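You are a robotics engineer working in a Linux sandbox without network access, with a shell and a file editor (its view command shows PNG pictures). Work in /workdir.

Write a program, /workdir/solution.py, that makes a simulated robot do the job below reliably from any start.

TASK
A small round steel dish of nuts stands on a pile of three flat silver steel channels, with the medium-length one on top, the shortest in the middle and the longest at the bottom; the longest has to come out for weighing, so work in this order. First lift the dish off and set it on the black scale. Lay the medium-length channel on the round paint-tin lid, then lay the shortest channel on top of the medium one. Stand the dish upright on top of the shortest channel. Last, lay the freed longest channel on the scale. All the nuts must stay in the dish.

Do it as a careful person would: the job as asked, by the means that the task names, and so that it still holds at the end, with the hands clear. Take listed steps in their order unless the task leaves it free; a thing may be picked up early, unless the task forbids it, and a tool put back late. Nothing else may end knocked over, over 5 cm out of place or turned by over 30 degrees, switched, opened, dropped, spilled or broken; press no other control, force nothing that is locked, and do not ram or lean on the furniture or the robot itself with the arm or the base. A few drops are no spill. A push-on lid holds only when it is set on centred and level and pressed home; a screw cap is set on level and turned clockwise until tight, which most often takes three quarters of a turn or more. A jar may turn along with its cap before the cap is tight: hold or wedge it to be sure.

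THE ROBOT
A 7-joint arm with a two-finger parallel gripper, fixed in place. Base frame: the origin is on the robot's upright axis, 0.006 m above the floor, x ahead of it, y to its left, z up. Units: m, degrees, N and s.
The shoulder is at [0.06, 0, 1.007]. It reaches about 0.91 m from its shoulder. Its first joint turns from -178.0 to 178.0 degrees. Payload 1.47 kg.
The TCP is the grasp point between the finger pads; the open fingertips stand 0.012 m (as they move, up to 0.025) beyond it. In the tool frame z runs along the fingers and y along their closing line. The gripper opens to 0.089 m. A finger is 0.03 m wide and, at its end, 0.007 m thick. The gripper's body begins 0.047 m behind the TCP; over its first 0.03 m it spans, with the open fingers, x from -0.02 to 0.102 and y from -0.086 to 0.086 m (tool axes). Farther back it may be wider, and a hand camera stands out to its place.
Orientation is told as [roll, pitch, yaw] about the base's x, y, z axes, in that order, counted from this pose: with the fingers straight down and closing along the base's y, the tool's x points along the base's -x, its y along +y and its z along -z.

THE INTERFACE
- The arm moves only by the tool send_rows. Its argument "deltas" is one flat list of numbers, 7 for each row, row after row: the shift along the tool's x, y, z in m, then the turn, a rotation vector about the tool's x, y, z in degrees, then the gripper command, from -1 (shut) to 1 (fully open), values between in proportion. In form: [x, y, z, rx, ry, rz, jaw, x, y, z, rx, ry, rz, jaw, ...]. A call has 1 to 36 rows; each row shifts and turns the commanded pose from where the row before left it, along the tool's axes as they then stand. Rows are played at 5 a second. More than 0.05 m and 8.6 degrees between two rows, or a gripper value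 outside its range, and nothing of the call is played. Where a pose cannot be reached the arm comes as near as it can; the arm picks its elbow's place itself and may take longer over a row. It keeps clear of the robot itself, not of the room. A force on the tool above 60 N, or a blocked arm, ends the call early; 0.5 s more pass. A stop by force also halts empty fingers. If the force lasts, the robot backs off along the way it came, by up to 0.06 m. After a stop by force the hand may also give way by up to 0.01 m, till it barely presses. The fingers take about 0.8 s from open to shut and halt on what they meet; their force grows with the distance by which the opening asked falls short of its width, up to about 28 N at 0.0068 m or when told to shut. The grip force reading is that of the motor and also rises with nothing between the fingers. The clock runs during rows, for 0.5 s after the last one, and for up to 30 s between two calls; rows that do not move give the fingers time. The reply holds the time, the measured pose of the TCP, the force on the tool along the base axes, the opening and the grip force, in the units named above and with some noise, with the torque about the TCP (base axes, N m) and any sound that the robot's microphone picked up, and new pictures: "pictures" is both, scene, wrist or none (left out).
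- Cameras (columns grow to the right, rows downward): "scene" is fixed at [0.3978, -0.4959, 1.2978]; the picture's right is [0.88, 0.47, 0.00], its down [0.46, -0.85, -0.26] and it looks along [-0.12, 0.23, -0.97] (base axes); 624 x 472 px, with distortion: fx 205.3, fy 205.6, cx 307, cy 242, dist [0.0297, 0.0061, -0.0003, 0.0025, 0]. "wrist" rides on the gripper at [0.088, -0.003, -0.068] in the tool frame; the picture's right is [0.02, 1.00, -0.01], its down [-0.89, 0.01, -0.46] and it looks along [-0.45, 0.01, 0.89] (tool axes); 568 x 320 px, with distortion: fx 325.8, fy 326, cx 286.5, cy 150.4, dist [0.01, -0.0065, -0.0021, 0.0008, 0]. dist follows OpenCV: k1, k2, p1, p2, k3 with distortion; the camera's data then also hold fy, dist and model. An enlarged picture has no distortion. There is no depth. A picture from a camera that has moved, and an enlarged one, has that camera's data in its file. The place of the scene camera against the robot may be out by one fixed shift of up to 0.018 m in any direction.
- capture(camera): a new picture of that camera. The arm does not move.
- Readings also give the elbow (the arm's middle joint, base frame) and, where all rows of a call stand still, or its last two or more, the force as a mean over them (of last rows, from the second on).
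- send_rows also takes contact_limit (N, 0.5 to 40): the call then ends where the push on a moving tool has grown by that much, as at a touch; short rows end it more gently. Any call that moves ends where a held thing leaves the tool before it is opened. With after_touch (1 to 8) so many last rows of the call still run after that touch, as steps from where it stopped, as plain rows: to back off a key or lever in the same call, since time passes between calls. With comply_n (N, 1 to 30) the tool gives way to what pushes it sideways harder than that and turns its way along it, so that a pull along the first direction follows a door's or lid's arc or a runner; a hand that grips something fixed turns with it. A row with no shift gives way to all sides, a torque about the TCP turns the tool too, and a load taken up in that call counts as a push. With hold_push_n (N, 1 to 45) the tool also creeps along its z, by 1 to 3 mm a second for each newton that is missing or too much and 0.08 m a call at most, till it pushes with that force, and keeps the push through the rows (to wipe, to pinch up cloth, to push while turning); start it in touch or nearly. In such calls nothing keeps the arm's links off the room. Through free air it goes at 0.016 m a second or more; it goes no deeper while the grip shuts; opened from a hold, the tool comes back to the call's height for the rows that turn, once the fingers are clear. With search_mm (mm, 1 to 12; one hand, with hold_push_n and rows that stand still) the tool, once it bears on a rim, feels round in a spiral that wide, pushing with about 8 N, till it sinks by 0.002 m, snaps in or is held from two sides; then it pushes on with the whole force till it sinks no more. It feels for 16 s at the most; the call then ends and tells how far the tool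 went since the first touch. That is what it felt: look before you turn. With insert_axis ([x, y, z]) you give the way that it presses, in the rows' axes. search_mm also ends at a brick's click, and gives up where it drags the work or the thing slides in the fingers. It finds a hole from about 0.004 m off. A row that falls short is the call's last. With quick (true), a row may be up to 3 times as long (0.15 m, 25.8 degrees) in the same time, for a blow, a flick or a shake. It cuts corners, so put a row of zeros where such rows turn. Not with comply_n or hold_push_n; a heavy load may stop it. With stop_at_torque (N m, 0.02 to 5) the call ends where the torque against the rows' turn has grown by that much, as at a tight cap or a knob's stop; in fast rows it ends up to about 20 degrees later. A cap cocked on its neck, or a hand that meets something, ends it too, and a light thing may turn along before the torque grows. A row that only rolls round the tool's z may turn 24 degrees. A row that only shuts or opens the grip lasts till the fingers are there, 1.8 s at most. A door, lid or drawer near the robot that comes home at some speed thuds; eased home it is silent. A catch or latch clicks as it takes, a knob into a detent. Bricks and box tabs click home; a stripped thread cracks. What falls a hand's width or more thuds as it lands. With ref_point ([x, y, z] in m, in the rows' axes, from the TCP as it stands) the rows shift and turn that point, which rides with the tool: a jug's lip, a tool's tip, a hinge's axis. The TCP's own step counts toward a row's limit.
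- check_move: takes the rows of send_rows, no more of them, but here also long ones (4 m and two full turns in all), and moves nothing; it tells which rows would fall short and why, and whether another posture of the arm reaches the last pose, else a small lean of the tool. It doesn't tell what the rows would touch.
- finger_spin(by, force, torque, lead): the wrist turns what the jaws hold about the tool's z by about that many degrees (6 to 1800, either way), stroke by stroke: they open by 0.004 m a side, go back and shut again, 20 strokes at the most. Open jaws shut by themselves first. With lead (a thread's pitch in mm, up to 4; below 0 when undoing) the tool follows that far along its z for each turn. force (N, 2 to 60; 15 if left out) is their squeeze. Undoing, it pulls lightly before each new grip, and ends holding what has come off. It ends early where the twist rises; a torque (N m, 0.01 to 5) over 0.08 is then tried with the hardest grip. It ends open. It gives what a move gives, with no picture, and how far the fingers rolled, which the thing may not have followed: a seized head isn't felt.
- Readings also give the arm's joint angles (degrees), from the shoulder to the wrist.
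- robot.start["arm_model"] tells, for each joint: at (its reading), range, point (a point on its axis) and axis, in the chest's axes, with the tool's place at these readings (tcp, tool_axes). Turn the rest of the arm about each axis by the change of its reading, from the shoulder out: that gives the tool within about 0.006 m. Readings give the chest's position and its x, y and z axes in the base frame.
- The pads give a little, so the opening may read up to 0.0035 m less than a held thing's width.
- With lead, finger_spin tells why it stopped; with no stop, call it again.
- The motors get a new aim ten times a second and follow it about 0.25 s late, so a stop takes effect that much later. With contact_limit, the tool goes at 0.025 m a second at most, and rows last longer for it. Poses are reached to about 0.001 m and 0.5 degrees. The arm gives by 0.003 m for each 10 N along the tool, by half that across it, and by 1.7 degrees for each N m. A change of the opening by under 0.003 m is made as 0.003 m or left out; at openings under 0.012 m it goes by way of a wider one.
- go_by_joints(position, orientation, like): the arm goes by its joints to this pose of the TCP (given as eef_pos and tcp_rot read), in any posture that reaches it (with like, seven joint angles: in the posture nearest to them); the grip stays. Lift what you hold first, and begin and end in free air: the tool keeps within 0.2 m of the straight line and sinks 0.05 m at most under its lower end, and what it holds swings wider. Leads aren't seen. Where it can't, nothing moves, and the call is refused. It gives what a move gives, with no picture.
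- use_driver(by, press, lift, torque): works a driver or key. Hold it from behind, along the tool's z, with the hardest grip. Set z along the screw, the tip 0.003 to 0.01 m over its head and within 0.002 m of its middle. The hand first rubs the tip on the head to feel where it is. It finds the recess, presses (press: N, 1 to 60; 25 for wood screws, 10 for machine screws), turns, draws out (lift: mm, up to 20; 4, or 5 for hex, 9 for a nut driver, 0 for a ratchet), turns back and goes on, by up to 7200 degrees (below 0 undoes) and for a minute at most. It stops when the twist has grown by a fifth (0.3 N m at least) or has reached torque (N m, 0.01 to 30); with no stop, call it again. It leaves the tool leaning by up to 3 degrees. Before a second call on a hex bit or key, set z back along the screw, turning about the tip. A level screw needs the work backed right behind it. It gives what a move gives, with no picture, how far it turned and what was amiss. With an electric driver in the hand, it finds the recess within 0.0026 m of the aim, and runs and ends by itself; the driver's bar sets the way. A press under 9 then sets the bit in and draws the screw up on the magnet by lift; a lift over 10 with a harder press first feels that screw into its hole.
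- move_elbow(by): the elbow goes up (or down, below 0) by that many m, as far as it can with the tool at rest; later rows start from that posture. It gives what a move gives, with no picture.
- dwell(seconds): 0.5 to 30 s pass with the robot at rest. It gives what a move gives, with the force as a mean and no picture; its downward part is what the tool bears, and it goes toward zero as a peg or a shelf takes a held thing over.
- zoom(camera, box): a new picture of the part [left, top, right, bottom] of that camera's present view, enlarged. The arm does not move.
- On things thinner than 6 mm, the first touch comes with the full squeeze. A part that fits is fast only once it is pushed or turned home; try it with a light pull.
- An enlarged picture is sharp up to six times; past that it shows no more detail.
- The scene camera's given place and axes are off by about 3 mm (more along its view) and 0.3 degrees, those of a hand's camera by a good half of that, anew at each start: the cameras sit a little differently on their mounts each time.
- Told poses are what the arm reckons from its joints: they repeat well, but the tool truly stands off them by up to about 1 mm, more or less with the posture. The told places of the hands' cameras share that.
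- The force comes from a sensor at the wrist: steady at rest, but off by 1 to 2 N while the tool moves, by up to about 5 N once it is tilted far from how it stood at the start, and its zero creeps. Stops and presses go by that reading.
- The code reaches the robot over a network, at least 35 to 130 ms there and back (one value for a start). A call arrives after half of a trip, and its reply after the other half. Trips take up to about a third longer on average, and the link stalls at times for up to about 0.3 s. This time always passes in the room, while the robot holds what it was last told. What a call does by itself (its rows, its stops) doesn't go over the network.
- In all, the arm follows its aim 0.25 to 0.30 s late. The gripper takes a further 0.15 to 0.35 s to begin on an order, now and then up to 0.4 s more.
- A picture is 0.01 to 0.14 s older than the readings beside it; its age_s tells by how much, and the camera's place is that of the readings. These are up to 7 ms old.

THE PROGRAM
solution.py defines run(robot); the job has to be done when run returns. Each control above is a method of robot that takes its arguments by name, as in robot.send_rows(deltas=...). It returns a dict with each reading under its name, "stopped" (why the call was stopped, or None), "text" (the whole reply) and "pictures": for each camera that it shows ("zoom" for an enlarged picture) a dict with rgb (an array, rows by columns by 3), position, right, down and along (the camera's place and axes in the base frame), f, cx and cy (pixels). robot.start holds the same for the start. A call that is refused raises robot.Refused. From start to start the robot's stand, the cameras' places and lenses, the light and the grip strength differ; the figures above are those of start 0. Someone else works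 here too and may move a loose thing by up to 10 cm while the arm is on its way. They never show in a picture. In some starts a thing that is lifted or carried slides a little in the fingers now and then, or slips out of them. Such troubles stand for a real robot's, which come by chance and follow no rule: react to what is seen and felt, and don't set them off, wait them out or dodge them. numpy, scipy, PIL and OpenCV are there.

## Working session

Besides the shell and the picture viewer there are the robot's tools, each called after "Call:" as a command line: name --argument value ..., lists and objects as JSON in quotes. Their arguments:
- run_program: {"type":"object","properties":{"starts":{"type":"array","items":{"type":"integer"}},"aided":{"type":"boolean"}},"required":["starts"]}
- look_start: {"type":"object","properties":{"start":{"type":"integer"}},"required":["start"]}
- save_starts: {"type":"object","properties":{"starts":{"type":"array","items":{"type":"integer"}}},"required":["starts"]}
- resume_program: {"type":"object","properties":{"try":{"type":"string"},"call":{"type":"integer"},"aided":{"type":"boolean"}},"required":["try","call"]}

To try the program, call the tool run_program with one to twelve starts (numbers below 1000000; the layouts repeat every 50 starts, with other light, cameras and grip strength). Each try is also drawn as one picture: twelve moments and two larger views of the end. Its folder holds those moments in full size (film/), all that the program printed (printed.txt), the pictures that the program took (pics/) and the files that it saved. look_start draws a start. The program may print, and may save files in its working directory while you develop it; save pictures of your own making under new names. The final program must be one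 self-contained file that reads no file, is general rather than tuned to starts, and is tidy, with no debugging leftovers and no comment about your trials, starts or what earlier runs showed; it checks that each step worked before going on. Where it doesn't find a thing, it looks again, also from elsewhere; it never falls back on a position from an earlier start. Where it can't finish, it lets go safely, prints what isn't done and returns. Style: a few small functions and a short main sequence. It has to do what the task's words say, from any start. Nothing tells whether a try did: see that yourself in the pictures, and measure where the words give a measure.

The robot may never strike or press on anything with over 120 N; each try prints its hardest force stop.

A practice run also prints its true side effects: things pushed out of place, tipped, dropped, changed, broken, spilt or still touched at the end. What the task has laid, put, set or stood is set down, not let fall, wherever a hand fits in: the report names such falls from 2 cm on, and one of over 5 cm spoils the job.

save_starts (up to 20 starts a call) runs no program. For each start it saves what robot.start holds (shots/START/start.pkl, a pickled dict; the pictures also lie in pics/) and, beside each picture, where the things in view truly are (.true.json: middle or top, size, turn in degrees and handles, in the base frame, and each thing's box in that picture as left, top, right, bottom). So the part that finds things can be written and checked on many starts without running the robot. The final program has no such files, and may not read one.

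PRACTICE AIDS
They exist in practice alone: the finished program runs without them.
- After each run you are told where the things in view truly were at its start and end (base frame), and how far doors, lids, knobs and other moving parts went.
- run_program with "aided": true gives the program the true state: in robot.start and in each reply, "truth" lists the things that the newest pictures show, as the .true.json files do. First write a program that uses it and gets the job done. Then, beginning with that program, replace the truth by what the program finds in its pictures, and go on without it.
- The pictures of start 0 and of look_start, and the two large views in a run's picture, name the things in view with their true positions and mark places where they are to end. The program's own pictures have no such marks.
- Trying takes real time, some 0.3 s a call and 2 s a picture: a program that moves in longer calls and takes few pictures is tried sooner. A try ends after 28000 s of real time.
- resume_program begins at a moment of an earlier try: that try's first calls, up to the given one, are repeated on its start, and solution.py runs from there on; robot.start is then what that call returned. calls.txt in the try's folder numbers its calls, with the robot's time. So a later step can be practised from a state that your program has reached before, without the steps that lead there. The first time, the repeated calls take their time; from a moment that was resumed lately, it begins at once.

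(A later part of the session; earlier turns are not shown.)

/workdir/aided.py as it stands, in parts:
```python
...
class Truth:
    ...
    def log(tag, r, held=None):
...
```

```bash
cd /workdir; for d in $(ls -d runs/* | tail -12); do echo == $d; grep '!!' $d/log.txt | cut -c1-420; done; ls -la runs/006_start1
```

```text
== runs/006_start1
look dish 99.8 [0.6098, -0.3691, 1.0195] [0.0, 0.1, -0.1] 0.056 0.1  !!MOVED M [-426. -203.  -32.] 70.0 tilt 0 !!MOVED S [ 22. -25.  -8.] -8.0 tilt 28 
!!lost 140.7 [0.4196, -0.5359, 0.8038] [0.19, -0.08, -0.13] 0.05 0.1  
!!  lies {'name': 'punched channel', 'centre': [0.419, -0.535, 0.763], 'size': [0.233, 0.037, 0.016], 'yaw': -138.0, 'tilt': 0, 'foot_top_z': [0.755, 0.771], 'c': array([ 0.419, -0.535,  0.763])} 0.755 
!!lost 154.2 [0.4207, -0.5381, 0.7947] [0.04, -0.07, 0.2] 0.0492 0.1  
!!  lies {'name': 'punched channel', 'centre': [0.419, -0.535, 0.763], 'size': [0.233, 0.037, 0.016], 'yaw': -138.0, 'tilt': 0, 'foot_top_z': [0.755, 0.771], 'c': array([ 0.419, -0.535,  0.763])} 0.755 
!!lost 167.1 [0.4202, -0.5356, 0.7951] [-0.07, -0.11, 0.59] 0.0504 0.1  
!!  lies {'name': 'punched channel', 'centre': [0.419, -0.535, 0.763], 'size': [0.233, 0.037, 0.016], 'yaw': -138.0, 'tilt': 0, 'foot_top_z': [0.755, 0.771], 'c': array([ 0.419, -0.535,  0.763])} 0.755 
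== runs/006_start10
== runs/006_start11
look scale 6.1 [0.631, -0.3044, 1.0101] [0.8, 0.1, 0.0] 0.0888 0.1  !!['out of reach, approached as far as the arm can: row 13 (row 13: the arm is stretched; short by 0.032 m and 0.0 degrees)']
!!lost 18.7 [0.4291, -0.4468, 0.8464] [0.72, -0.27, 0.75] 0.0281 0.2  
!!  lies {'name': 'nut dish', 'centre': [0.492, -0.467, 0.827], 'size': [0.112, 0.109, 0.029], 'yaw': -129.0, 'tilt': 0, 'foot_top_z': [0.812, 0.841], 'c': array([ 0.492, -0.467,  0.827])} 0.764 []
!!lost 31.7 [0.4288, -0.4469, 0.8466] [0.56, -0.18, 0.44] 0.0281 0.2  
!!  lies {'name': 'nut dish', 'centre': [0.492, -0.467, 0.827], 'size': [0.112, 0.109, 0.029], 'yaw': -129.0, 'tilt': 0, 'foot_top_z': [0.812, 0.841], 'c': array([ 0.492, -0.467,  0.827])} 0.764 []
!!lost 44.8 [0.429, -0.4472, 0.8462] [0.57, -0.05, 0.64] 0.0281 0.0  
!!  lies {'name': 'nut dish', 'centre': [0.492, -0.467, 0.827], 'size': [0.112, 0.109, 0.029], 'yaw': -129.0, 'tilt': 0, 'foot_top_z': [0.812, 0.841], 'c': array([ 0.492, -0.467,  0.827])} 0.764 []
lower 67.4 [0.2596, -0.7757, 0.8666] [1.5, 0.1, -0.6] 0.006 26.8  !!['out of reach, approached as far as the arm can: row 5 (row 5: the arm is stretched; short by 0.003 m and 0.0 degrees)']
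up 75.4 [0.2585, -0.7737, 0.8849] [1.0, -0.3, 0.2] 0.0555 0.0  !!['out of reach, approached as far as the arm can: row 1 (row 1: the arm is stretched; short by 0.013 m and 0.0 degrees)']
!!lost 91.7 [0.6367, -0.2525, 0.8099] [1.67, 0.22, 0.24] 0.05 0.1  
!!  lies {'name': 'punched channel', 'centre': [0.492, -0.467, 0.788], 'size': [0.094, 0.037, 0.016], 'yaw': -129.0, 'tilt': 0, 'foot_top_z': [0.78, 0.796], 'c': array([ 0.492, -0.467,  0.788])} 0.764 
shut 104.3 [0.5015, -0.4626, 0.8212] [2.08, 0.0, 5.93] 0.0 16.9  !!['stopped in row 3: the held thing left the tool; the commanded pose is now the measured one']
!!lost 106.3 [0.5019, -0.4628, 0.822] [1.4, 0.42, -0.02] 0.0496 0.2  
!!  lies {'name': 'punched channel', 'centre': [0.492, -0.467, 0.788], 'size': [0.094, 0.037, 0.016], 'yaw': -129.0, 'tilt': 0, 'foot_top_z': [0.78, 0.796], 'c': array([ 0.492, -0.467,  0.788])} 0.764 
!!lost 119.6 [0.4975, -0.4608, 0.8108] [1.66, 0.18, -0.23] 0.0496 0.1  
!!  lies {'name': 'punched channel', 'centre': [0.492, -0.467, 0.788], 'size': [0.094, 0.037, 0.016], 'yaw': -129.0, 'tilt': 0, 'foot_top_z': [0.78, 0.796], 'c': array([ 0.492, -0.467,  0.788])} 0.764 
!!lost 133.0 [0.4539, -0.4252, 0.8471] [1.14, -0.55, 0.62] 0.0281 0.0  
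!!  lies {'name': 'nut dish', 'centre': [0.492, -0.467, 0.827], 'size': [0.112, 0.109, 0.029], 'yaw': -129.0, 'tilt': 0, 'foot_top_z': [0.812, 0.841], 'c': array([ 0.492, -0.467,  0.827])} 0.764 []
!!lost 146.5 [0.4543, -0.4257, 0.8473] [0.86, -0.65, 0.56] 0.0281 0.1  
!!  lies {'name': 'nut dish', 'centre': [0.492, -0.467, 0.827], 'size': [0.112, 0.109, 0.029], 'yaw': -129.0, 'tilt': 0, 'foot_top_z': [0.812, 0.841], 'c': array([ 0.492, -0.467,  0.827])} 0.764 []
!!lost 159.6 [0.4544, -0.4258, 0.8467] [1.13, -0.4, 0.53] 0.0281 0.0  
!!  lies {'name': 'nut dish', 'centre': [0.492, -0.467, 0.827], 'size': [0.112, 0.109, 0.029], 'yaw': -129.0, 'tilt': 0, 'foot_top_z': [0.812, 0.841], 'c': array([ 0.492, -0.467,  0.827])} 0.764 []
!!lost 173.6 [0.4929, -0.4681, 0.8041] [0.43, 0.18, 0.1] 0.0492 0.1  
!!  lies {'name': 'punched channel', 'centre': [0.492, -0.467, 0.772], 'size': [0.233, 0.037, 0.016], 'yaw': -129.0, 'tilt': 0, 'foot_top_z': [0.764, 0.78], 'c': array([ 0.492, -0.467,  0.772])} 0.764 
!!lost 187.1 [0.4913, -0.4663, 0.8043] [0.82, 0.01, -0.17] 0.05 0.0  !!MOVED dish [-274. -315.  -45.] 113.0 tilt 4 !!MOVED M [ 60. -46. -32.] 0.0 tilt 180 !!MOVED S [-31.  17. -16.] 7.0 tilt 0 !!MOVED L [ 23. -16.   0.] 7.0 tilt 0 
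!!  lies {'name': 'punched channel', 'centre': [0.515, -0.483, 0.772], 'size': [0.233, 0.037, 0.016], 'yaw': -122.0, 'tilt': 0, 'foot_top_z': [0.764, 0.78], 'c': array([ 0.515, -0.483,  0.772])} 0.764 
shut 198.1 [0.5164, -0.4838, 0.8042] [-0.01, 0.72, 3.35] 0.0 21.9  !!MOVED M [ 5. -2.  0.] 6.0 tilt 180 L in hand [  1. -14.  32.] tilt 0 dyaw 179 
!!lost 200.6 [0.5163, -0.4838, 0.804] [0.82, 0.27, -0.26] 0.0504 0.0  !!MOVED L [ 3. -1.  0.] 0.0 tilt 0 
!!  lies {'name': 'punched channel', 'centre': [0.531, -0.493, 0.772], 'size': [0.233, 0.037, 0.016], 'yaw': -123.0, 'tilt': 0, 'foot_top_z': [0.764, 0.78], 'c': array([ 0.531, -0.493,  0.772])} 0.764 
== runs/006_start12
look scale 5.9 [0.624, -0.3271, 1.0058] [0.0, 0.3, -0.5] 0.0888 0.0  !!['out of reach, approached as far as the arm can: row 12 (row 12: the arm is stretched; short by 0.016 m and 0.0 degrees)']
look dish 99.5 [0.6312, -0.3308, 1.0198] [0.2, 0.2, -0.1] 0.056 0.1  !!MOVED M [-428. -213.  -32.] 65.0 tilt 0 !!MOVED S [-45.  52. -16.] -6.0 tilt 180 !!MOVED L [ 2. -3.  0.] 0.0 tilt 0 
carry 145.0 [0.6095, -0.3788, 0.8563] [-0.1, -0.1, -2.0] 0.0368 25.1  !!MOVED dish [-297. -109.  -71.] -13.0 tilt 5 L in hand [ 0.  0. 19.] tilt 0 dyaw 180 
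look scale 157.0 [0.6438, -0.3202, 0.9837] [0.3, 0.2, -0.3] 0.0556 0.0  !!['out of reach, approached as far as the arm can: row 3 (row 3: the arm is stretched; short by 0.024 m and 4.0 degrees)']
== runs/006_start2
== runs/006_start3
== runs/006_start4
== runs/006_start5
look scale 156.5 [0.6007, -0.3488, 0.9922] [-0.3, 0.6, 0.7] 0.0554 0.0  !!['out of reach, approached as far as the arm can: row 3 (row 3: the arm is stretched; short by 0.02 m and 4.0 degrees)']
== runs/006_start6
== runs/006_start7
look lid 2.2 [0.3232, -0.2738, 1.0478] [0.5, -0.4, 0.0] 0.0887 0.1  !!["out of reach, approached as far as the arm can: row 8 (row 8: the arm would meet the robot's body; short by 0.027 m and 2.0 degrees)"]
look scale 3.4 [0.3701, -0.2628, 1.059] [0.3, -0.3, 0.0] 0.0887 0.0  !!["out of reach, approached as far as the arm can: row 2 (row 2: the arm would meet the robot's body; short by 0.029 m and 0.0 degrees)"]
look dish 4.6 [0.302, -0.2832, 1.0571] [0.2, -0.6, 0.4] 0.0887 0.1  !!["out of reach, approached as far as the arm can: row 2 (row 2: the arm would meet the robot's body; short by 0.006 m and 0.0 degrees)"]
dish above 6.2 [0.3091, -0.2704, 1.0223] [-0.1, -0.2, -0.2] 0.0285 0.0  !!["out of reach, approached as far as the arm can: row 2 (row 2: the arm would meet the robot's body; short by 0.01 m and 3.0 degrees)"]
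at 9.3 [0.3013, -0.2539, 0.9653] [-0.1, -0.3, -0.3] 0.0285 0.0  !!['out of reach, approached as far as the arm can: row 1 (row 1: joint 2, 7 at its end (1 is at the shoulder); short by 0.005 m and 0.0 degrees)']
!!lost 12.9 [0.3013, -0.2539, 0.9653] [-0.1, -0.33, -0.27] 0.0279 0.0  
!!  lies {'name': 'nut dish', 'centre': [0.409, -0.443, 0.83], 'size': [0.112, 0.109, 0.029], 'yaw': -135.0, 'tilt': 0, 'foot_top_z': [0.816, 0.845], 'c': array([ 0.409, -0.443,  0.83 ])} 0.768 [[0.399, -0.425, 0.823], [0.388, -0.443, 0.823], [0.421, -0.426, 0.823], [0.394, -0.458, 0.823], [0.429, -0.447, 0.823], [0.415, -0.463, 0.823]]
look dish 14.8 [0.312, -0.2782, 1.0454] [-0.2, 0.1, -0.3] 0.0279 0.2  !!["out of reach, approached as far as the arm can: row 1 (row 1: the arm would meet the robot's body; short by 0.014 m and 3.0 degrees)"]
dish above 15.7 [0.3119, -0.2783, 1.0434] [0.2, 0.0, 0.1] 0.0279 0.1  !!["out of reach, approached as far as the arm can: row 1 (row 1: the arm would meet the robot's body; short by 0.022 m and 6.0 degrees)"]
!!lost 24.1 [0.2951, -0.2497, 0.9492] [0.55, -0.35, -0.25] 0.0279 0.0  
!!  lies {'name': 'nut dish', 'centre': [0.409, -0.443, 0.83], 'size': [0.112, 0.109, 0.029], 'yaw': -135.0, 'tilt': 0, 'foot_top_z': [0.816, 0.845], 'c': array([ 0.409, -0.443,  0.83 ])} 0.768 [[0.399, -0.425, 0.823], [0.388, -0.443, 0.823], [0.421, -0.426, 0.823], [0.394, -0.458, 0.823], [0.429, -0.447, 0.823], [0.415, -0.463, 0.823]]
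look dish 25.9 [0.3114, -0.2818, 1.0359] [0.3, 0.2, -0.1] 0.0279 0.1  !!["out of reach, approached as far as the arm can: row 1 (row 1: the arm would meet the robot's body; short by 0.004 m and 1.0 degrees)"]
dish above 26.9 [0.3127, -0.2796, 1.0281] [0.7, -0.1, 0.1] 0.0279 0.0  !!["out of reach, approached as far as the arm can: row 1 (row 1: the arm would meet the robot's body; short by 0.015 m and 4.0 degrees)"]
!!lost 35.3 [0.2915, -0.248, 0.9354] [0.45, -0.3, 0.41] 0.0279 0.0  
!!  lies {'name': 'nut dish', 'centre': [0.409, -0.443, 0.83], 'size': [0.112, 0.109, 0.029], 'yaw': -135.0, 'tilt': 0, 'foot_top_z': [0.816, 0.845], 'c': array([ 0.409, -0.443,  0.83 ])} 0.768 []
look M 37.5 [0.3105, -0.2841, 1.0188] [0.1, 0.0, 0.0] 0.0279 0.1  !!["out of reach, approached as far as the arm can: row 2 (row 2: the arm would meet the robot's body; short by 0.026 m and 7.0 degrees)"]
M above 38.9 [0.3105, -0.2841, 1.0188] [0.2, 0.1, 0.1] 0.0561 0.1  !!["out of reach, approached as far as the arm can: row 1 (row 1: the arm would meet the robot's body; short by 0.039 m and 2.0 degrees)"]
M above 39.7 [0.3118, -0.2832, 1.0091] [0.1, -0.5, -0.3] 0.0561 0.1  !!["out of reach, approached as far as the arm can: row 1 (row 1: the arm would meet the robot's body; short by 0.02 m and 0.0 degrees)"]
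at 41.4 [0.312, -0.2832, 1.0082] [0.4, -0.5, -0.1] 0.0561 0.1  !!["out of reach, approached as far as the arm can: row 1 (row 1: the arm would meet the robot's body; short by 0.003 m and 0.0 degrees)"]
!!lost 45.5 [0.312, -0.2832, 1.0082] [0.43, -0.48, -0.14] 0.0496 0.1  
up 46.5 [0.3062, -0.2856, 1.05] [0.1, -0.2, 0.0] 0.0496 0.1  !!["out of reach, approached as far as the arm can: row 2 (row 2: the arm would meet the robot's body; short by 0.016 m and 0.0 degrees)"]
!!  lies {'name': 'punched channel', 'centre': [0.409, -0.443, 0.808], 'size': [0.167, 0.037, 0.016], 'yaw': -135.0, 'tilt': 0, 'foot_top_z': [0.8, 0.816], 'c': array([ 0.409, -0.443,  0.808])} 0.768 
M above 49.4 [0.3029, -0.2859, 1.0653] [0.2, -0.6, -0.2] 0.0555 0.1  !!["out of reach, approached as far as the arm can: row 3 (row 3: the arm would meet the robot's body; short by 0.004 m and 0.0 degrees)"]
at 53.1 [0.3145, -0.2808, 0.9887] [0.3, -0.4, -0.1] 0.0555 0.0  !!["out of reach, approached as far as the arm can: row 5 (row 5: the arm would meet the robot's body; short by 0.004 m and 0.0 degrees)"]
!!lost 57.1 [0.3144, -0.2808, 0.9887] [0.27, -0.38, -0.05] 0.0505 0.1  
up 58.3 [0.3028, -0.2866, 1.0693] [0.2, -0.3, 0.1] 0.0505 0.1  !!["out of reach, approached as far as the arm can: row 3 (row 3: the arm would meet the robot's body; short by 0.006 m and 0.0 degrees)"]
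!!  lies {'name': 'punched channel', 'centre': [0.409, -0.443, 0.808], 'size': [0.167, 0.037, 0.016], 'yaw': -135.0, 'tilt': 0, 'foot_top_z': [0.8, 0.816], 'c': array([ 0.409, -0.443,  0.808])} 0.768 
M above 61.2 [0.2979, -0.2855, 1.0889] [0.5, -0.4, 0.0] 0.0564 0.0  !!["out of reach, approached as far as the arm can: row 3 (row 3: the arm would meet the robot's body; short by 0.008 m and 0.0 degrees)"]
!!lost 70.0 [0.3124, -0.2794, 0.99] [0.27, -0.25, 0.0] 0.0499 0.0  
!!  lies {'name': 'punched channel', 'centre': [0.409, -0.443, 0.808], 'size': [0.167, 0.037, 0.016], 'yaw': -135.0, 'tilt': 0, 'foot_top_z': [0.8, 0.816], 'c': array([ 0.409, -0.443,  0.808])} 0.768 
!!lost 82.7 [0.3148, -0.2786, 0.9747] [0.06, -0.4, -0.05] 0.0499 0.1  
!!  lies {'name': 'punched channel', 'centre': [0.409, -0.443, 0.792], 'size': [0.094, 0.037, 0.016], 'yaw': -135.0, 'tilt': 0, 'foot_top_z': [0.784, 0.8], 'c': array([ 0.409, -0.443,  0.792])} 0.768 
!!lost 95.6 [0.3143, -0.2789, 0.9746] [0.13, -0.39, 0.02] 0.0505 0.1  
!!  lies {'name': 'punched channel', 'centre': [0.409, -0.443, 0.792], 'size': [0.094, 0.037, 0.016], 'yaw': -135.0, 'tilt': 0, 'foot_top_z': [0.784, 0.8], 'c': array([ 0.409, -0.443,  0.792])} 0.768 
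!!lost 108.3 [0.3142, -0.2788, 0.9745] [0.16, -0.55, -0.01] 0.0496 0.1  
!!  lies {'name': 'punched channel', 'centre': [0.409, -0.443, 0.792], 'size': [0.094, 0.037, 0.016], 'yaw': -135.0, 'tilt': 0, 'foot_top_z': [0.784, 0.8], 'c': array([ 0.409, -0.443,  0.792])} 0.768 
look dish 110.8 [0.2667, -0.2791, 1.1792] [0.4, -0.2, 0.1] 0.0496 0.0  !!["out of reach, approached as far as the arm can: row 3 (row 3: the arm would meet the robot's body; short by 0.005 m and 0.0 degrees)"]
!!lost 120.8 [0.302, -0.2303, 0.9703] [0.22, -0.16, 0.05] 0.0279 0.2  
!!  lies {'name': 'nut dish', 'centre': [0.409, -0.443, 0.83], 'size': [0.112, 0.109, 0.029], 'yaw': -135.0, 'tilt': 0, 'foot_top_z': [0.816, 0.845], 'c': array([ 0.409, -0.443,  0.83 ])} 0.768 [[0.399, -0.425, 0.823], [0.388, -0.443, 0.823], [0.421, -0.426, 0.823], [0.394, -0.458, 0.823], [0.429, -0.447, 0.823], [0.415, -0.463, 0.823]]
!!lost 134.1 [0.3022, -0.2304, 0.9702] [-0.19, 0.17, -0.73] 0.0279 0.1  
!!  lies {'name': 'nut dish', 'centre': [0.409, -0.443, 0.83], 'size': [0.112, 0.109, 0.029], 'yaw': -135.0, 'tilt': 0, 'foot_top_z': [0.816, 0.845], 'c': array([ 0.409, -0.443,  0.83 ])} 0.768 [[0.399, -0.425, 0.823], [0.388, -0.443, 0.823], [0.421, -0.426, 0.823], [0.394, -0.458, 0.823], [0.429, -0.447, 0.823], [0.415, -0.463, 0.823]]
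!!lost 147.4 [0.3032, -0.2305, 0.9692] [-0.16, 0.43, 0.16] 0.0279 0.2  
!!  lies {'name': 'nut dish', 'centre': [0.409, -0.443, 0.83], 'size': [0.112, 0.109, 0.029], 'yaw': -135.0, 'tilt': 0, 'foot_top_z': [0.816, 0.845], 'c': array([ 0.409, -0.443,  0.83 ])} 0.768 [[0.399, -0.425, 0.823], [0.388, -0.443, 0.823], [0.421, -0.426, 0.823], [0.394, -0.458, 0.823], [0.429, -0.447, 0.823], [0.415, -0.463, 0.823]]
L above 151.7 [0.3012, -0.2858, 1.0385] [0.0, -0.2, -0.4] 0.0561 0.2  !!["out of reach, approached as far as the arm can: row 3 (row 3: the arm would meet the robot's body; short by 0.028 m and 5.0 degrees)"]
L above 152.5 [0.3012, -0.2859, 1.0362] [-0.2, 0.1, -0.2] 0.0561 0.1  !!["out of reach, approached as far as the arm can: row 1 (row 1: the arm would meet the robot's body; short by 0.027 m and 0.0 degrees)"]
at 154.2 [0.3012, -0.2859, 1.0363] [-0.1, 0.0, -0.2] 0.0561 0.0  !!["out of reach, approached as far as the arm can: row 1 (row 1: the arm would meet the robot's body; short by 0.004 m and 0.0 degrees)"]
!!lost 158.2 [0.3012, -0.2859, 1.0363] [-0.16, 0.07, -0.12] 0.0505 0.1  
up 159.7 [0.2938, -0.2903, 1.1417] [-0.3, 0.2, 0.1] 0.0505 0.1  !!["out of reach, approached as far as the arm can: row 4 (row 4: the arm would meet the robot's body; short by 0.018 m and 0.0 degrees)"]
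!!  lies {'name': 'punched channel', 'centre': [0.409, -0.443, 0.776], 'size': [0.233, 0.037, 0.016], 'yaw': -135.0, 'tilt': 0, 'foot_top_z': [0.768, 0.784], 'c': array([ 0.409, -0.443,  0.776])} 0.768 
look L 160.7 [0.2855, -0.2841, 1.1728] [-0.2, -0.1, 0.0] 0.0505 0.1  !!["out of reach, approached as far as the arm can: row 2 (row 2: the arm would meet the robot's body; short by 0.031 m and 7.0 degrees)"]
L above 161.8 [0.3105, -0.2874, 1.1191] [-0.2, -0.5, 0.1] 0.0564 0.0  !!["out of reach, approached as far as the arm can: row 2 (row 2: the arm would meet the robot's body; short by 0.019 m and 4.0 degrees)"]
L above 162.8 [0.317, -0.285, 1.0697] [-0.4, 0.4, 0.0] 0.0564 0.0  !!["out of reach, approached as far as the arm can: row 2 (row 2: the arm would meet the robot's body; short by 0.01 m and 0.0 degrees)"]
at 164.5 [0.317, -0.2851, 1.0697] [-0.4, 0.2, 0.0] 0.0564 0.2  !!["out of reach, approached as far as the arm can: row 1 (row 1: the arm would meet the robot's body; short by 0.004 m and 0.0 degrees)"]
!!lost 168.8 [0.317, -0.2851, 1.0697] [-0.37, 0.27, -0.04] 0.0496 0.1  
up 169.8 [0.3099, -0.2884, 1.1244] [0.0, 0.0, 0.2] 0.0496 0.1  !!["out of reach, approached as far as the arm can: row 2 (row 2: the arm would meet the robot's body; short by 0.006 m and 0.0 degrees)"]
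!!  lies {'name': 'punched channel', 'centre': [0.409, -0.443, 0.776], 'size': [0.233, 0.037, 0.016], 'yaw': -135.0, 'tilt': 0, 'foot_top_z': [0.768, 0.784], 'c': array([ 0.409, -0.443,  0.776])} 0.768 
look L 171.1 [0.2916, -0.2779, 1.1862] [-0.1, -0.4, 0.1] 0.0496 0.2  !!["out of reach, approached as far as the arm can: row 3 (row 3: the arm would meet the robot's body; short by 0.031 m and 7.0 degrees)"]
L above 172.4 [0.3237, -0.2849, 1.1022] [-0.3, -0.3, 0.0] 0.0555 0.1  !!["out of reach, approached as far as the arm can: row 3 (row 3: the arm would meet the robot's body; short by 0.029 m and 5.0 degrees)"]
L above 173.2 [0.3246, -0.2843, 1.0934] [-0.5, -0.2, 0.0] 0.0555 0.0  !!["out of reach, approached as far as the arm can: row 1 (row 1: the arm would meet the robot's body; short by 0.02 m and 0.0 degrees)"]
at 175.1 [0.3246, -0.2841, 1.0887] [-0.5, 0.0, 0.2] 0.0555 0.0  !!["out of reach, approached as far as the arm can: row 2 (row 2: the arm would meet the robot's body; short by 0.004 m and 0.0 degrees)"]
!!lost 179.2 [0.3247, -0.2839, 1.0888] [-0.35, 0.45, 0.07] 0.0499 0.1  
up 180.2 [0.321, -0.2856, 1.1178] [-0.2, -0.2, -0.2] 0.0499 0.1  !!["out of reach, approached as far as the arm can: row 2 (row 2: the arm would meet the robot's body; short by 0.031 m and 0.0 degrees)"]
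!!  lies {'name': 'punched channel', 'centre': [0.409, -0.443, 0.776], 'size': [0.233, 0.037, 0.016], 'yaw': -135.0, 'tilt': 0, 'foot_top_z': [0.768, 0.784], 'c': array([ 0.409, -0.443,  0.776])} 0.768 
== runs/006_start8
look scale 6.2 [0.605, -0.3629, 1.0102] [-0.4, -0.1, -0.3] 0.0888 0.1  !!['out of reach, approached as far as the arm can: row 13 (row 13: the arm is stretched; short by 0.012 m and 0.0 degrees)']
look scale 164.8 [0.6177, -0.3647, 0.9865] [0.4, 0.2, -0.2] 0.0554 0.1  !!['out of reach, approached as far as the arm can: row 3 (row 3: the arm is stretched; short by 0.028 m and 5.0 degrees)']
== runs/006_start9
look scale 7.9 [0.618, -0.3409, 1.0057] [-0.5, 0.1, 0.1] 0.0889 0.0  !!['out of reach, approached as far as the arm can: row 12 (row 12: the arm is stretched; short by 0.016 m and 0.0 degrees)']
total 80984
drwxr-xr-x  4 agent agent     4096 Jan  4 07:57 .
drwxr-xr-x 18 agent agent     4096 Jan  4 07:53 ..
-rw-r--r--  1 agent agent     1989 Jan  1  1970 calls.txt
drwxr-xr-x  2 agent agent     4096 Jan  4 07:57 film
-rw-r--r--  1 agent agent  1347844 Jan  1  1970 film.png
-rw-r--r--  1 agent agent     7996 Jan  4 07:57 log.txt
drwxr-xr-x  2 agent agent    12288 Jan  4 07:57 pics
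-rw-r--r--  1 agent agent        0 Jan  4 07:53 printed.txt
-rw-r--r--  1 agent agent 81527770 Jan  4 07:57 shots.pkl
-rw-r--r--  1 agent agent     6988 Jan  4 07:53 solution.py
```

```bash
cd /workdir; sed -n '21,35p' runs/006_start1/log.txt | cut -c1-130; python3 - <<'E'
import re,glob,numpy as np
for s in (1,2,3,4,5,6,8,9,10,12):
    prev=None; out=[]
    for l in open(f'runs/006_start{s}/log.txt'):
        m=re.search(r'(\w+) in hand \[(.*?)\] tilt (\d+)',l)
        if not m: continue
        v=np.array([float(x) for x in m[2].split()]+[float(m[3])])
        if l.startswith('shut'): out.append(f'| {m[1]} t{m[3]} {l.split("] ")[2].split("  ")[0]}')
        elif not l.startswith('open') and np.abs(v-prev).max()>1.5: out.append(f'{l.split()[0]}{v-prev}')
        prev=v
    print(s,*out)
E
```

```text
look scale 34.6 [0.6081, -0.3676, 1.0055] [-0.1, 0.3, -0.1] 0.028 0.1  
look M 36.8 [0.4077, -0.5238, 1.027] [-0.1, 0.1, 0.0] 0.028 0.0  
M above 38.5 [0.4257, -0.5302, 0.9159] [-0.3, 0.2, -0.1] 0.056 0.1  
M above 39.5 [0.426, -0.5303, 0.8559] [-0.1, -0.1, -0.1] 0.056 0.1  
M above 40.3 [0.426, -0.5302, 0.8564] [-0.03, 0.08, 0.01] 0.056 0.0  
at 43.1 [0.4254, -0.5297, 0.8161] [-0.05, 0.11, -0.04] 0.056 0.0  
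shut 44.8 [0.4254, -0.5297, 0.8163] [-0.08, 0.15, 0.03] 0.0368 25.0  
lift 46.0 [0.4256, -0.53, 0.8261] [-0.2, 0.0, -1.2] 0.0368 24.8  
lift 47.8 [0.4258, -0.5305, 0.8595] [-0.03, 0.05, -1.09] 0.0368 24.6  
carry 49.5 [0.356, -0.5619, 0.8593] [0.0, 0.0, -1.2] 0.0368 24.4  
carry 51.2 [0.2834, -0.5933, 0.8589] [-0.2, 0.1, -1.1] 0.0368 24.7  
carry 53.0 [0.2083, -0.6254, 0.8591] [-0.1, 0.2, -1.1] 0.0368 24.6  
carry 53.8 [0.2085, -0.6259, 0.8586] [0.07, 0.04, -1.26] 0.0368 24.4  
lower 58.4 [0.0001, -0.7233, 0.8438] [0.1, 0.2, -1.5] 0.0368 23.8  
touch 61.9 [-0.0001, -0.7239, 0.8217] [0.2, 0.1, -1.2] 0.0368 24.7  Traceback (most recent call last):
  File "<stdin>", line 9, in <module>
TypeError: unsupported operand type(s) for -: 'float' and 'NoneType'
```

```bash
cd /workdir; python3 - <<'E'
import re,glob,numpy as np
for s in (1,2,3,4,5,6,8,9,10,12):
    prev=None; out=[]; pn=None
    for l in open(f'runs/006_start{s}/log.txt'):
        m=re.search(r'(\w+) in hand \[(.*?)\] tilt (\d+)',l)
        if not m: continue
        v=np.array([float(x) for x in m[2].split()]+[float(m[3])])
        if l.startswith('shut') or pn!=m[1]: out.append(f'| {m[1]} t{m[3]} {l.split("] ")[2].split("  ")[0]}')
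        elif not l.startswith('open') and np.abs(v-prev).max()>1.5: out.append(f'{l.split()[0]}{v-prev}')
        prev=v; pn=m[1]
    print(s,*out)
E
cat > shotm.py <<'E'
import pickle,sys,numpy as np,cv2
S=pickle.load(open(sys.argv[1]+'/shots.pkl','rb')); cam=sys.argv[2]; sc=float(sys.argv[3]); cols=int(sys.argv[4])
idx=eval(sys.argv[5]) if len(sys.argv)>5 else range(len(S))
ims=[]
for i in idx:
    im=cv2.resize(S[i]['pics'][cam]['rgb'],None,fx=sc,fy=sc,interpolation=cv2.INTER_AREA).copy()
    cv2.putText(im,f"{i} {S[i]['tag']}",(3,12),0,0.4,(255,255,0)); ims.append(im)
while len(ims)%cols: ims.append(ims[0]*0)
cv2.imwrite('m.png',np.vstack([np.hstack(ims[i:i+cols]) for i in range(0,len(ims),cols)])[...,::-1])
E
python3 shotm.py runs/006_start2 wrist 0.5 6 "[i for i in range(1,43) if i not in (6,14,22,30,38)][:36]"
```

```text
1 | dish t5 0.006 23.9 | dish t4 0.0056 24.0
2 | dish t4 0.0055 27.3 | M t0 0.0372 27.8 | S t1 0.0372 28.0 touch[0. 2. 1. 0.] | dish t4 0.006 27.5 | L t0 0.0367 28.0
3 | dish t3 0.0052 26.5 | M t0 0.0373 27.7 | S t0 0.0367 27.8 | dish t3 0.0056 27.0 | L t0 0.0373 28.1
4 | dish t4 0.006 27.2 | M t0 0.0369 27.4 | S t0 0.0369 28.0 | dish t4 0.006 27.6 | L t0 0.0369 27.7 carry[0. 0. 3. 0.]
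5 | dish t4 0.0059 22.9 | M t0 0.0373 23.3 | S t0 0.037 23.8 carry[-2. -1.  0.  0.] | dish t4 0.0059 23.4 | L t0 0.037 23.0
6 | dish t3 0.0049 26.5 | M t0 0.0367 27.8 | S t0 0.0367 28.0 carry[-1.  1.  3.  1.] carry[-2.  0.  2.  3.] | dish t3 0.0051 26.8 | L t0 0.0367 27.7
8 | dish t4 0.0059 23.3 | M t0 0.037 23.9 | S t0 0.037 24.5 | dish t4 0.0059 23.6 | L t0 0.0373 23.9
9 | dish t4 0.0061 27.7 | M t0 0.0369 27.4 carry[-2.  0.  2.  1.] carry[1. 0. 3. 1.] | S t0 0.0369 28.4 lift[-2.  1.  5.  4.] | dish t4 0.0061 26.8 | L t0 0.0369 28.0 carry[-1. -1.  8.  0.]
10 | dish t4 0.0055 21.2 | M t0 0.0367 22.0 | S t0 0.0367 22.4 | dish t4 0.0059 21.1 | L t0 0.0367 21.7
12 | dish t4 0.006 25.5 | dish t5 0.006 25.1 | L t0 0.0368 25.1
```

View /workdir/m.png

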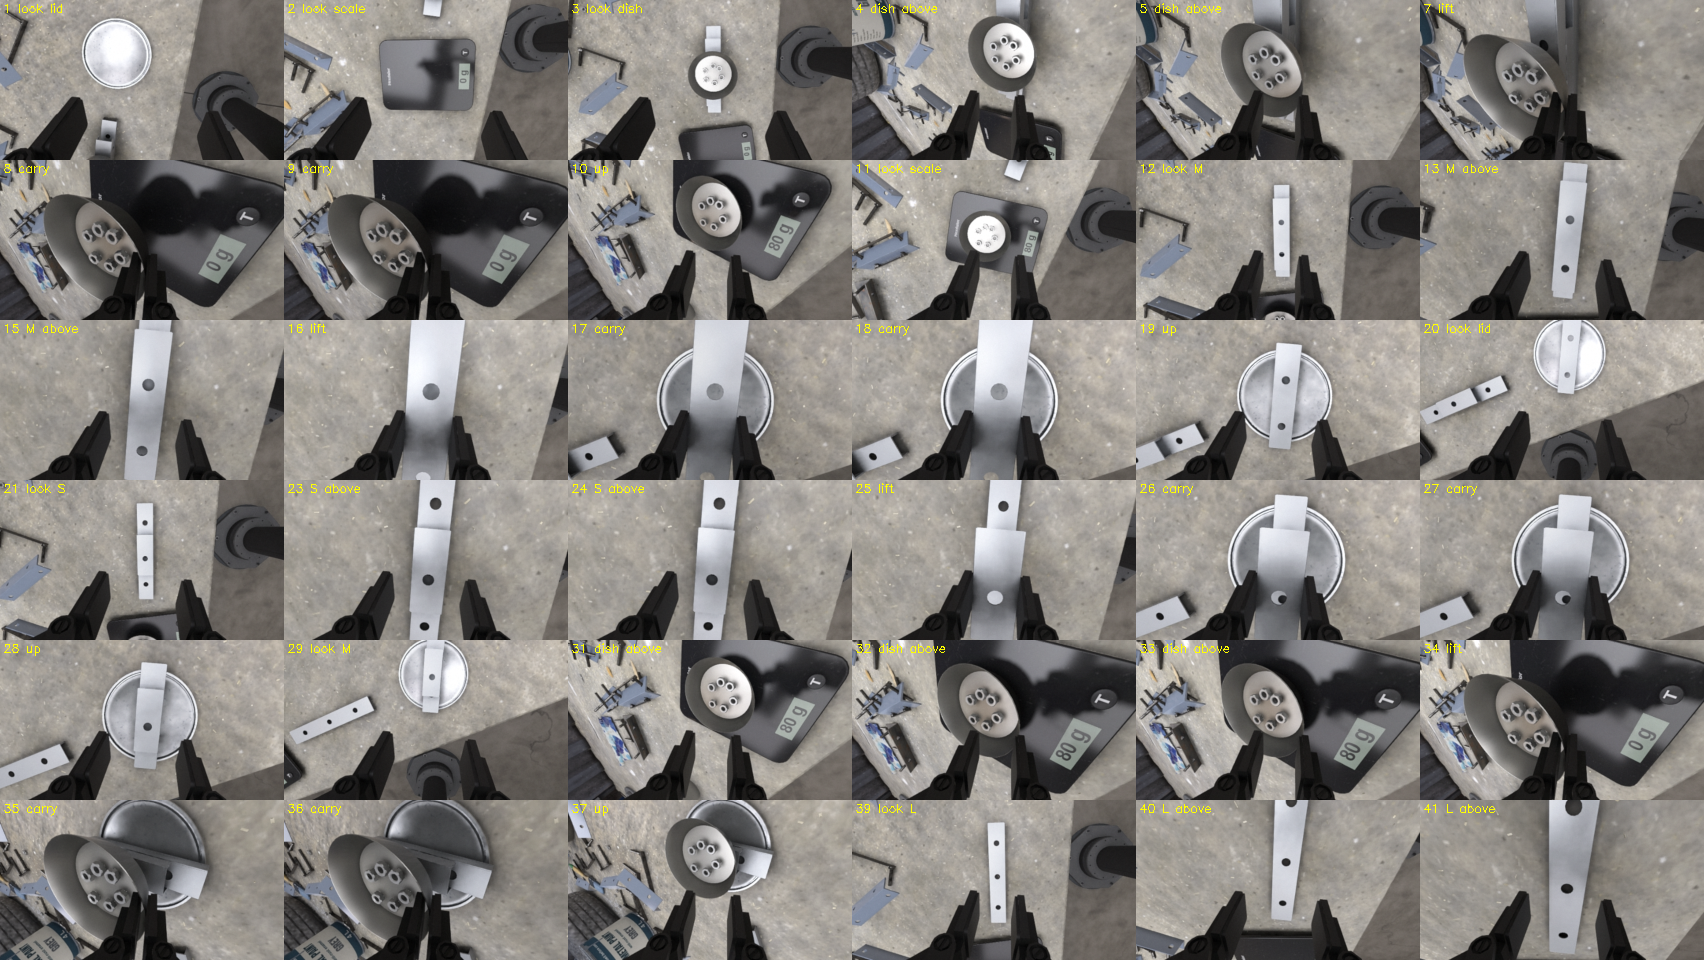

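```bash
cd /workdir; cat > rect.py <<'E'
import pickle,numpy as np,cv2
def project(pic,P):
    c=(np.asarray(P,float)-pic['position'])@np.array([pic['right'],pic['down'],pic['along']]).T
    z=np.maximum(c[...,2],1e-3); x,y=c[...,0]/z,c[...,1]/z
    k1,k2,p1,p2,k3=pic.get('dist',np.zeros(5)); r=np.minimum(x*x+y*y,4)
    g=1+r*(k1+r*(k2+r*k3))
    return np.stack([pic['f']*(x*g+2*p1*x*y+p2*(r+2*x*x))+pic['cx'],pic.get('fy',pic['f'])*(y*g+p1*(r+2*y*y)+2*p2*x*y)+pic['cy']],-1)
def top(pic,c,z,yaw,hx,hy,res=0.0005):
    u,v=np.meshgrid(np.arange(-hx,hx,res),-np.arange(-hy,hy,res)); a=np.radians(yaw)
    P=np.stack([c[0]+u*np.cos(a)-v*np.sin(a),c[1]+u*np.sin(a)+v*np.cos(a),u*0+z],-1)
    return cv2.remap(pic['rgb'],project(pic,P).astype('f4'),None,cv2.INTER_CUBIC)
if __name__=='__main__':
    S=pickle.load(open('runs/006_start3/shots.pkl','rb'))
    def v(i,n,dz,hy):
        t=S[i]['T'][n]; im=top(S[i]['pics']['wrist'],t['c'],t['c'][2]+dz,t['yaw'],0.125,hy)
        for k in range(-12,13):
            cv2.line(im,(250+20*k,0),(250+20*k,12 if k%5==0 else 5),(255,0,0)); y=im.shape[0]//2+20*k; cv2.line(im,(0,y),(12 if k%5==0 else 5,y),(255,0,0))
        return im
    a=np.hstack([v(1,'lid',0.003,0.125),v(2,'scale',0,0.125),np.vstack([v(12,'M',0.008,0.025),v(21,'S',0.008,0.025),v(39,'L',0.008,0.025),v(3,'dish',-0.0105,0.05)])])
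    cv2.imwrite('m.png',a[...,::-1])
E
python3 rect.py; python3 -c "
import pickle
for s in range(20): print(s,pickle.load(open(f'shots/{s}/start.pkl','rb'))['joint angles'])"
```

```text
0 [-77.8, -20.6, 0.2, 123.5, 0.1, 77.1, 102.4]
1 [-104.7, -14.2, 0.3, 117.6, 0.1, 76.6, 75.5]
2 [-50.2, 2.2, 4.3, 102.4, -0.2, 75.4, 134.1]
3 [-90.0, 8.7, -2.9, 92.3, 0.4, 79.0, 87.0]
4 [-75.9, -6.7, -1.4, 117.2, -0.2, 69.5, 102.8]
5 [-100.1, -14.3, 0.1, 126.3, 0.0, 67.9, 80.0]
6 [-81.3, -4.9, -0.1, 104.9, 0.0, 80.0, 98.5]
7 [76.7, -43.9, -54.6, 113.5, -34.5, 94.7, -151.9]
8 [-97.5, -5.9, -1.7, 118.4, -0.2, 67.5, 80.8]
9 [-97.4, -44.1, 59.5, 113.7, 36.8, 91.9, 134.8]
10 [-39.2, -2.6, 0.3, 117.3, 0.0, 65.2, 141.2]
11 [-81.5, -23.8, 0.1, 129.7, 0.0, 74.0, 98.7]
12 [-34.8, 1.1, -1.2, 106.3, 0.0, 72.4, 144.0]
13 [-85.5, -60.8, 42.8, 123.8, 37.9, 105.1, 130.3]
14 [-54.2, -29.9, -1.1, 126.9, -0.5, 82.9, 124.8]
15 [-36.9, 1.4, -3.6, 100.0, 0.1, 78.6, 139.6]
16 [-38.8, -11.2, 1.8, 115.8, 0.3, 75.4, 142.9]
17 [-50.9, -18.3, -1.5, 117.7, -0.5, 80.7, 127.8]
18 [-68.7, -16.4, 0.1, 117.6, 0.1, 78.9, 111.4]
19 [-62.3, -30.1, 0.1, 134.8, 0.1, 75.2, 117.7]
```

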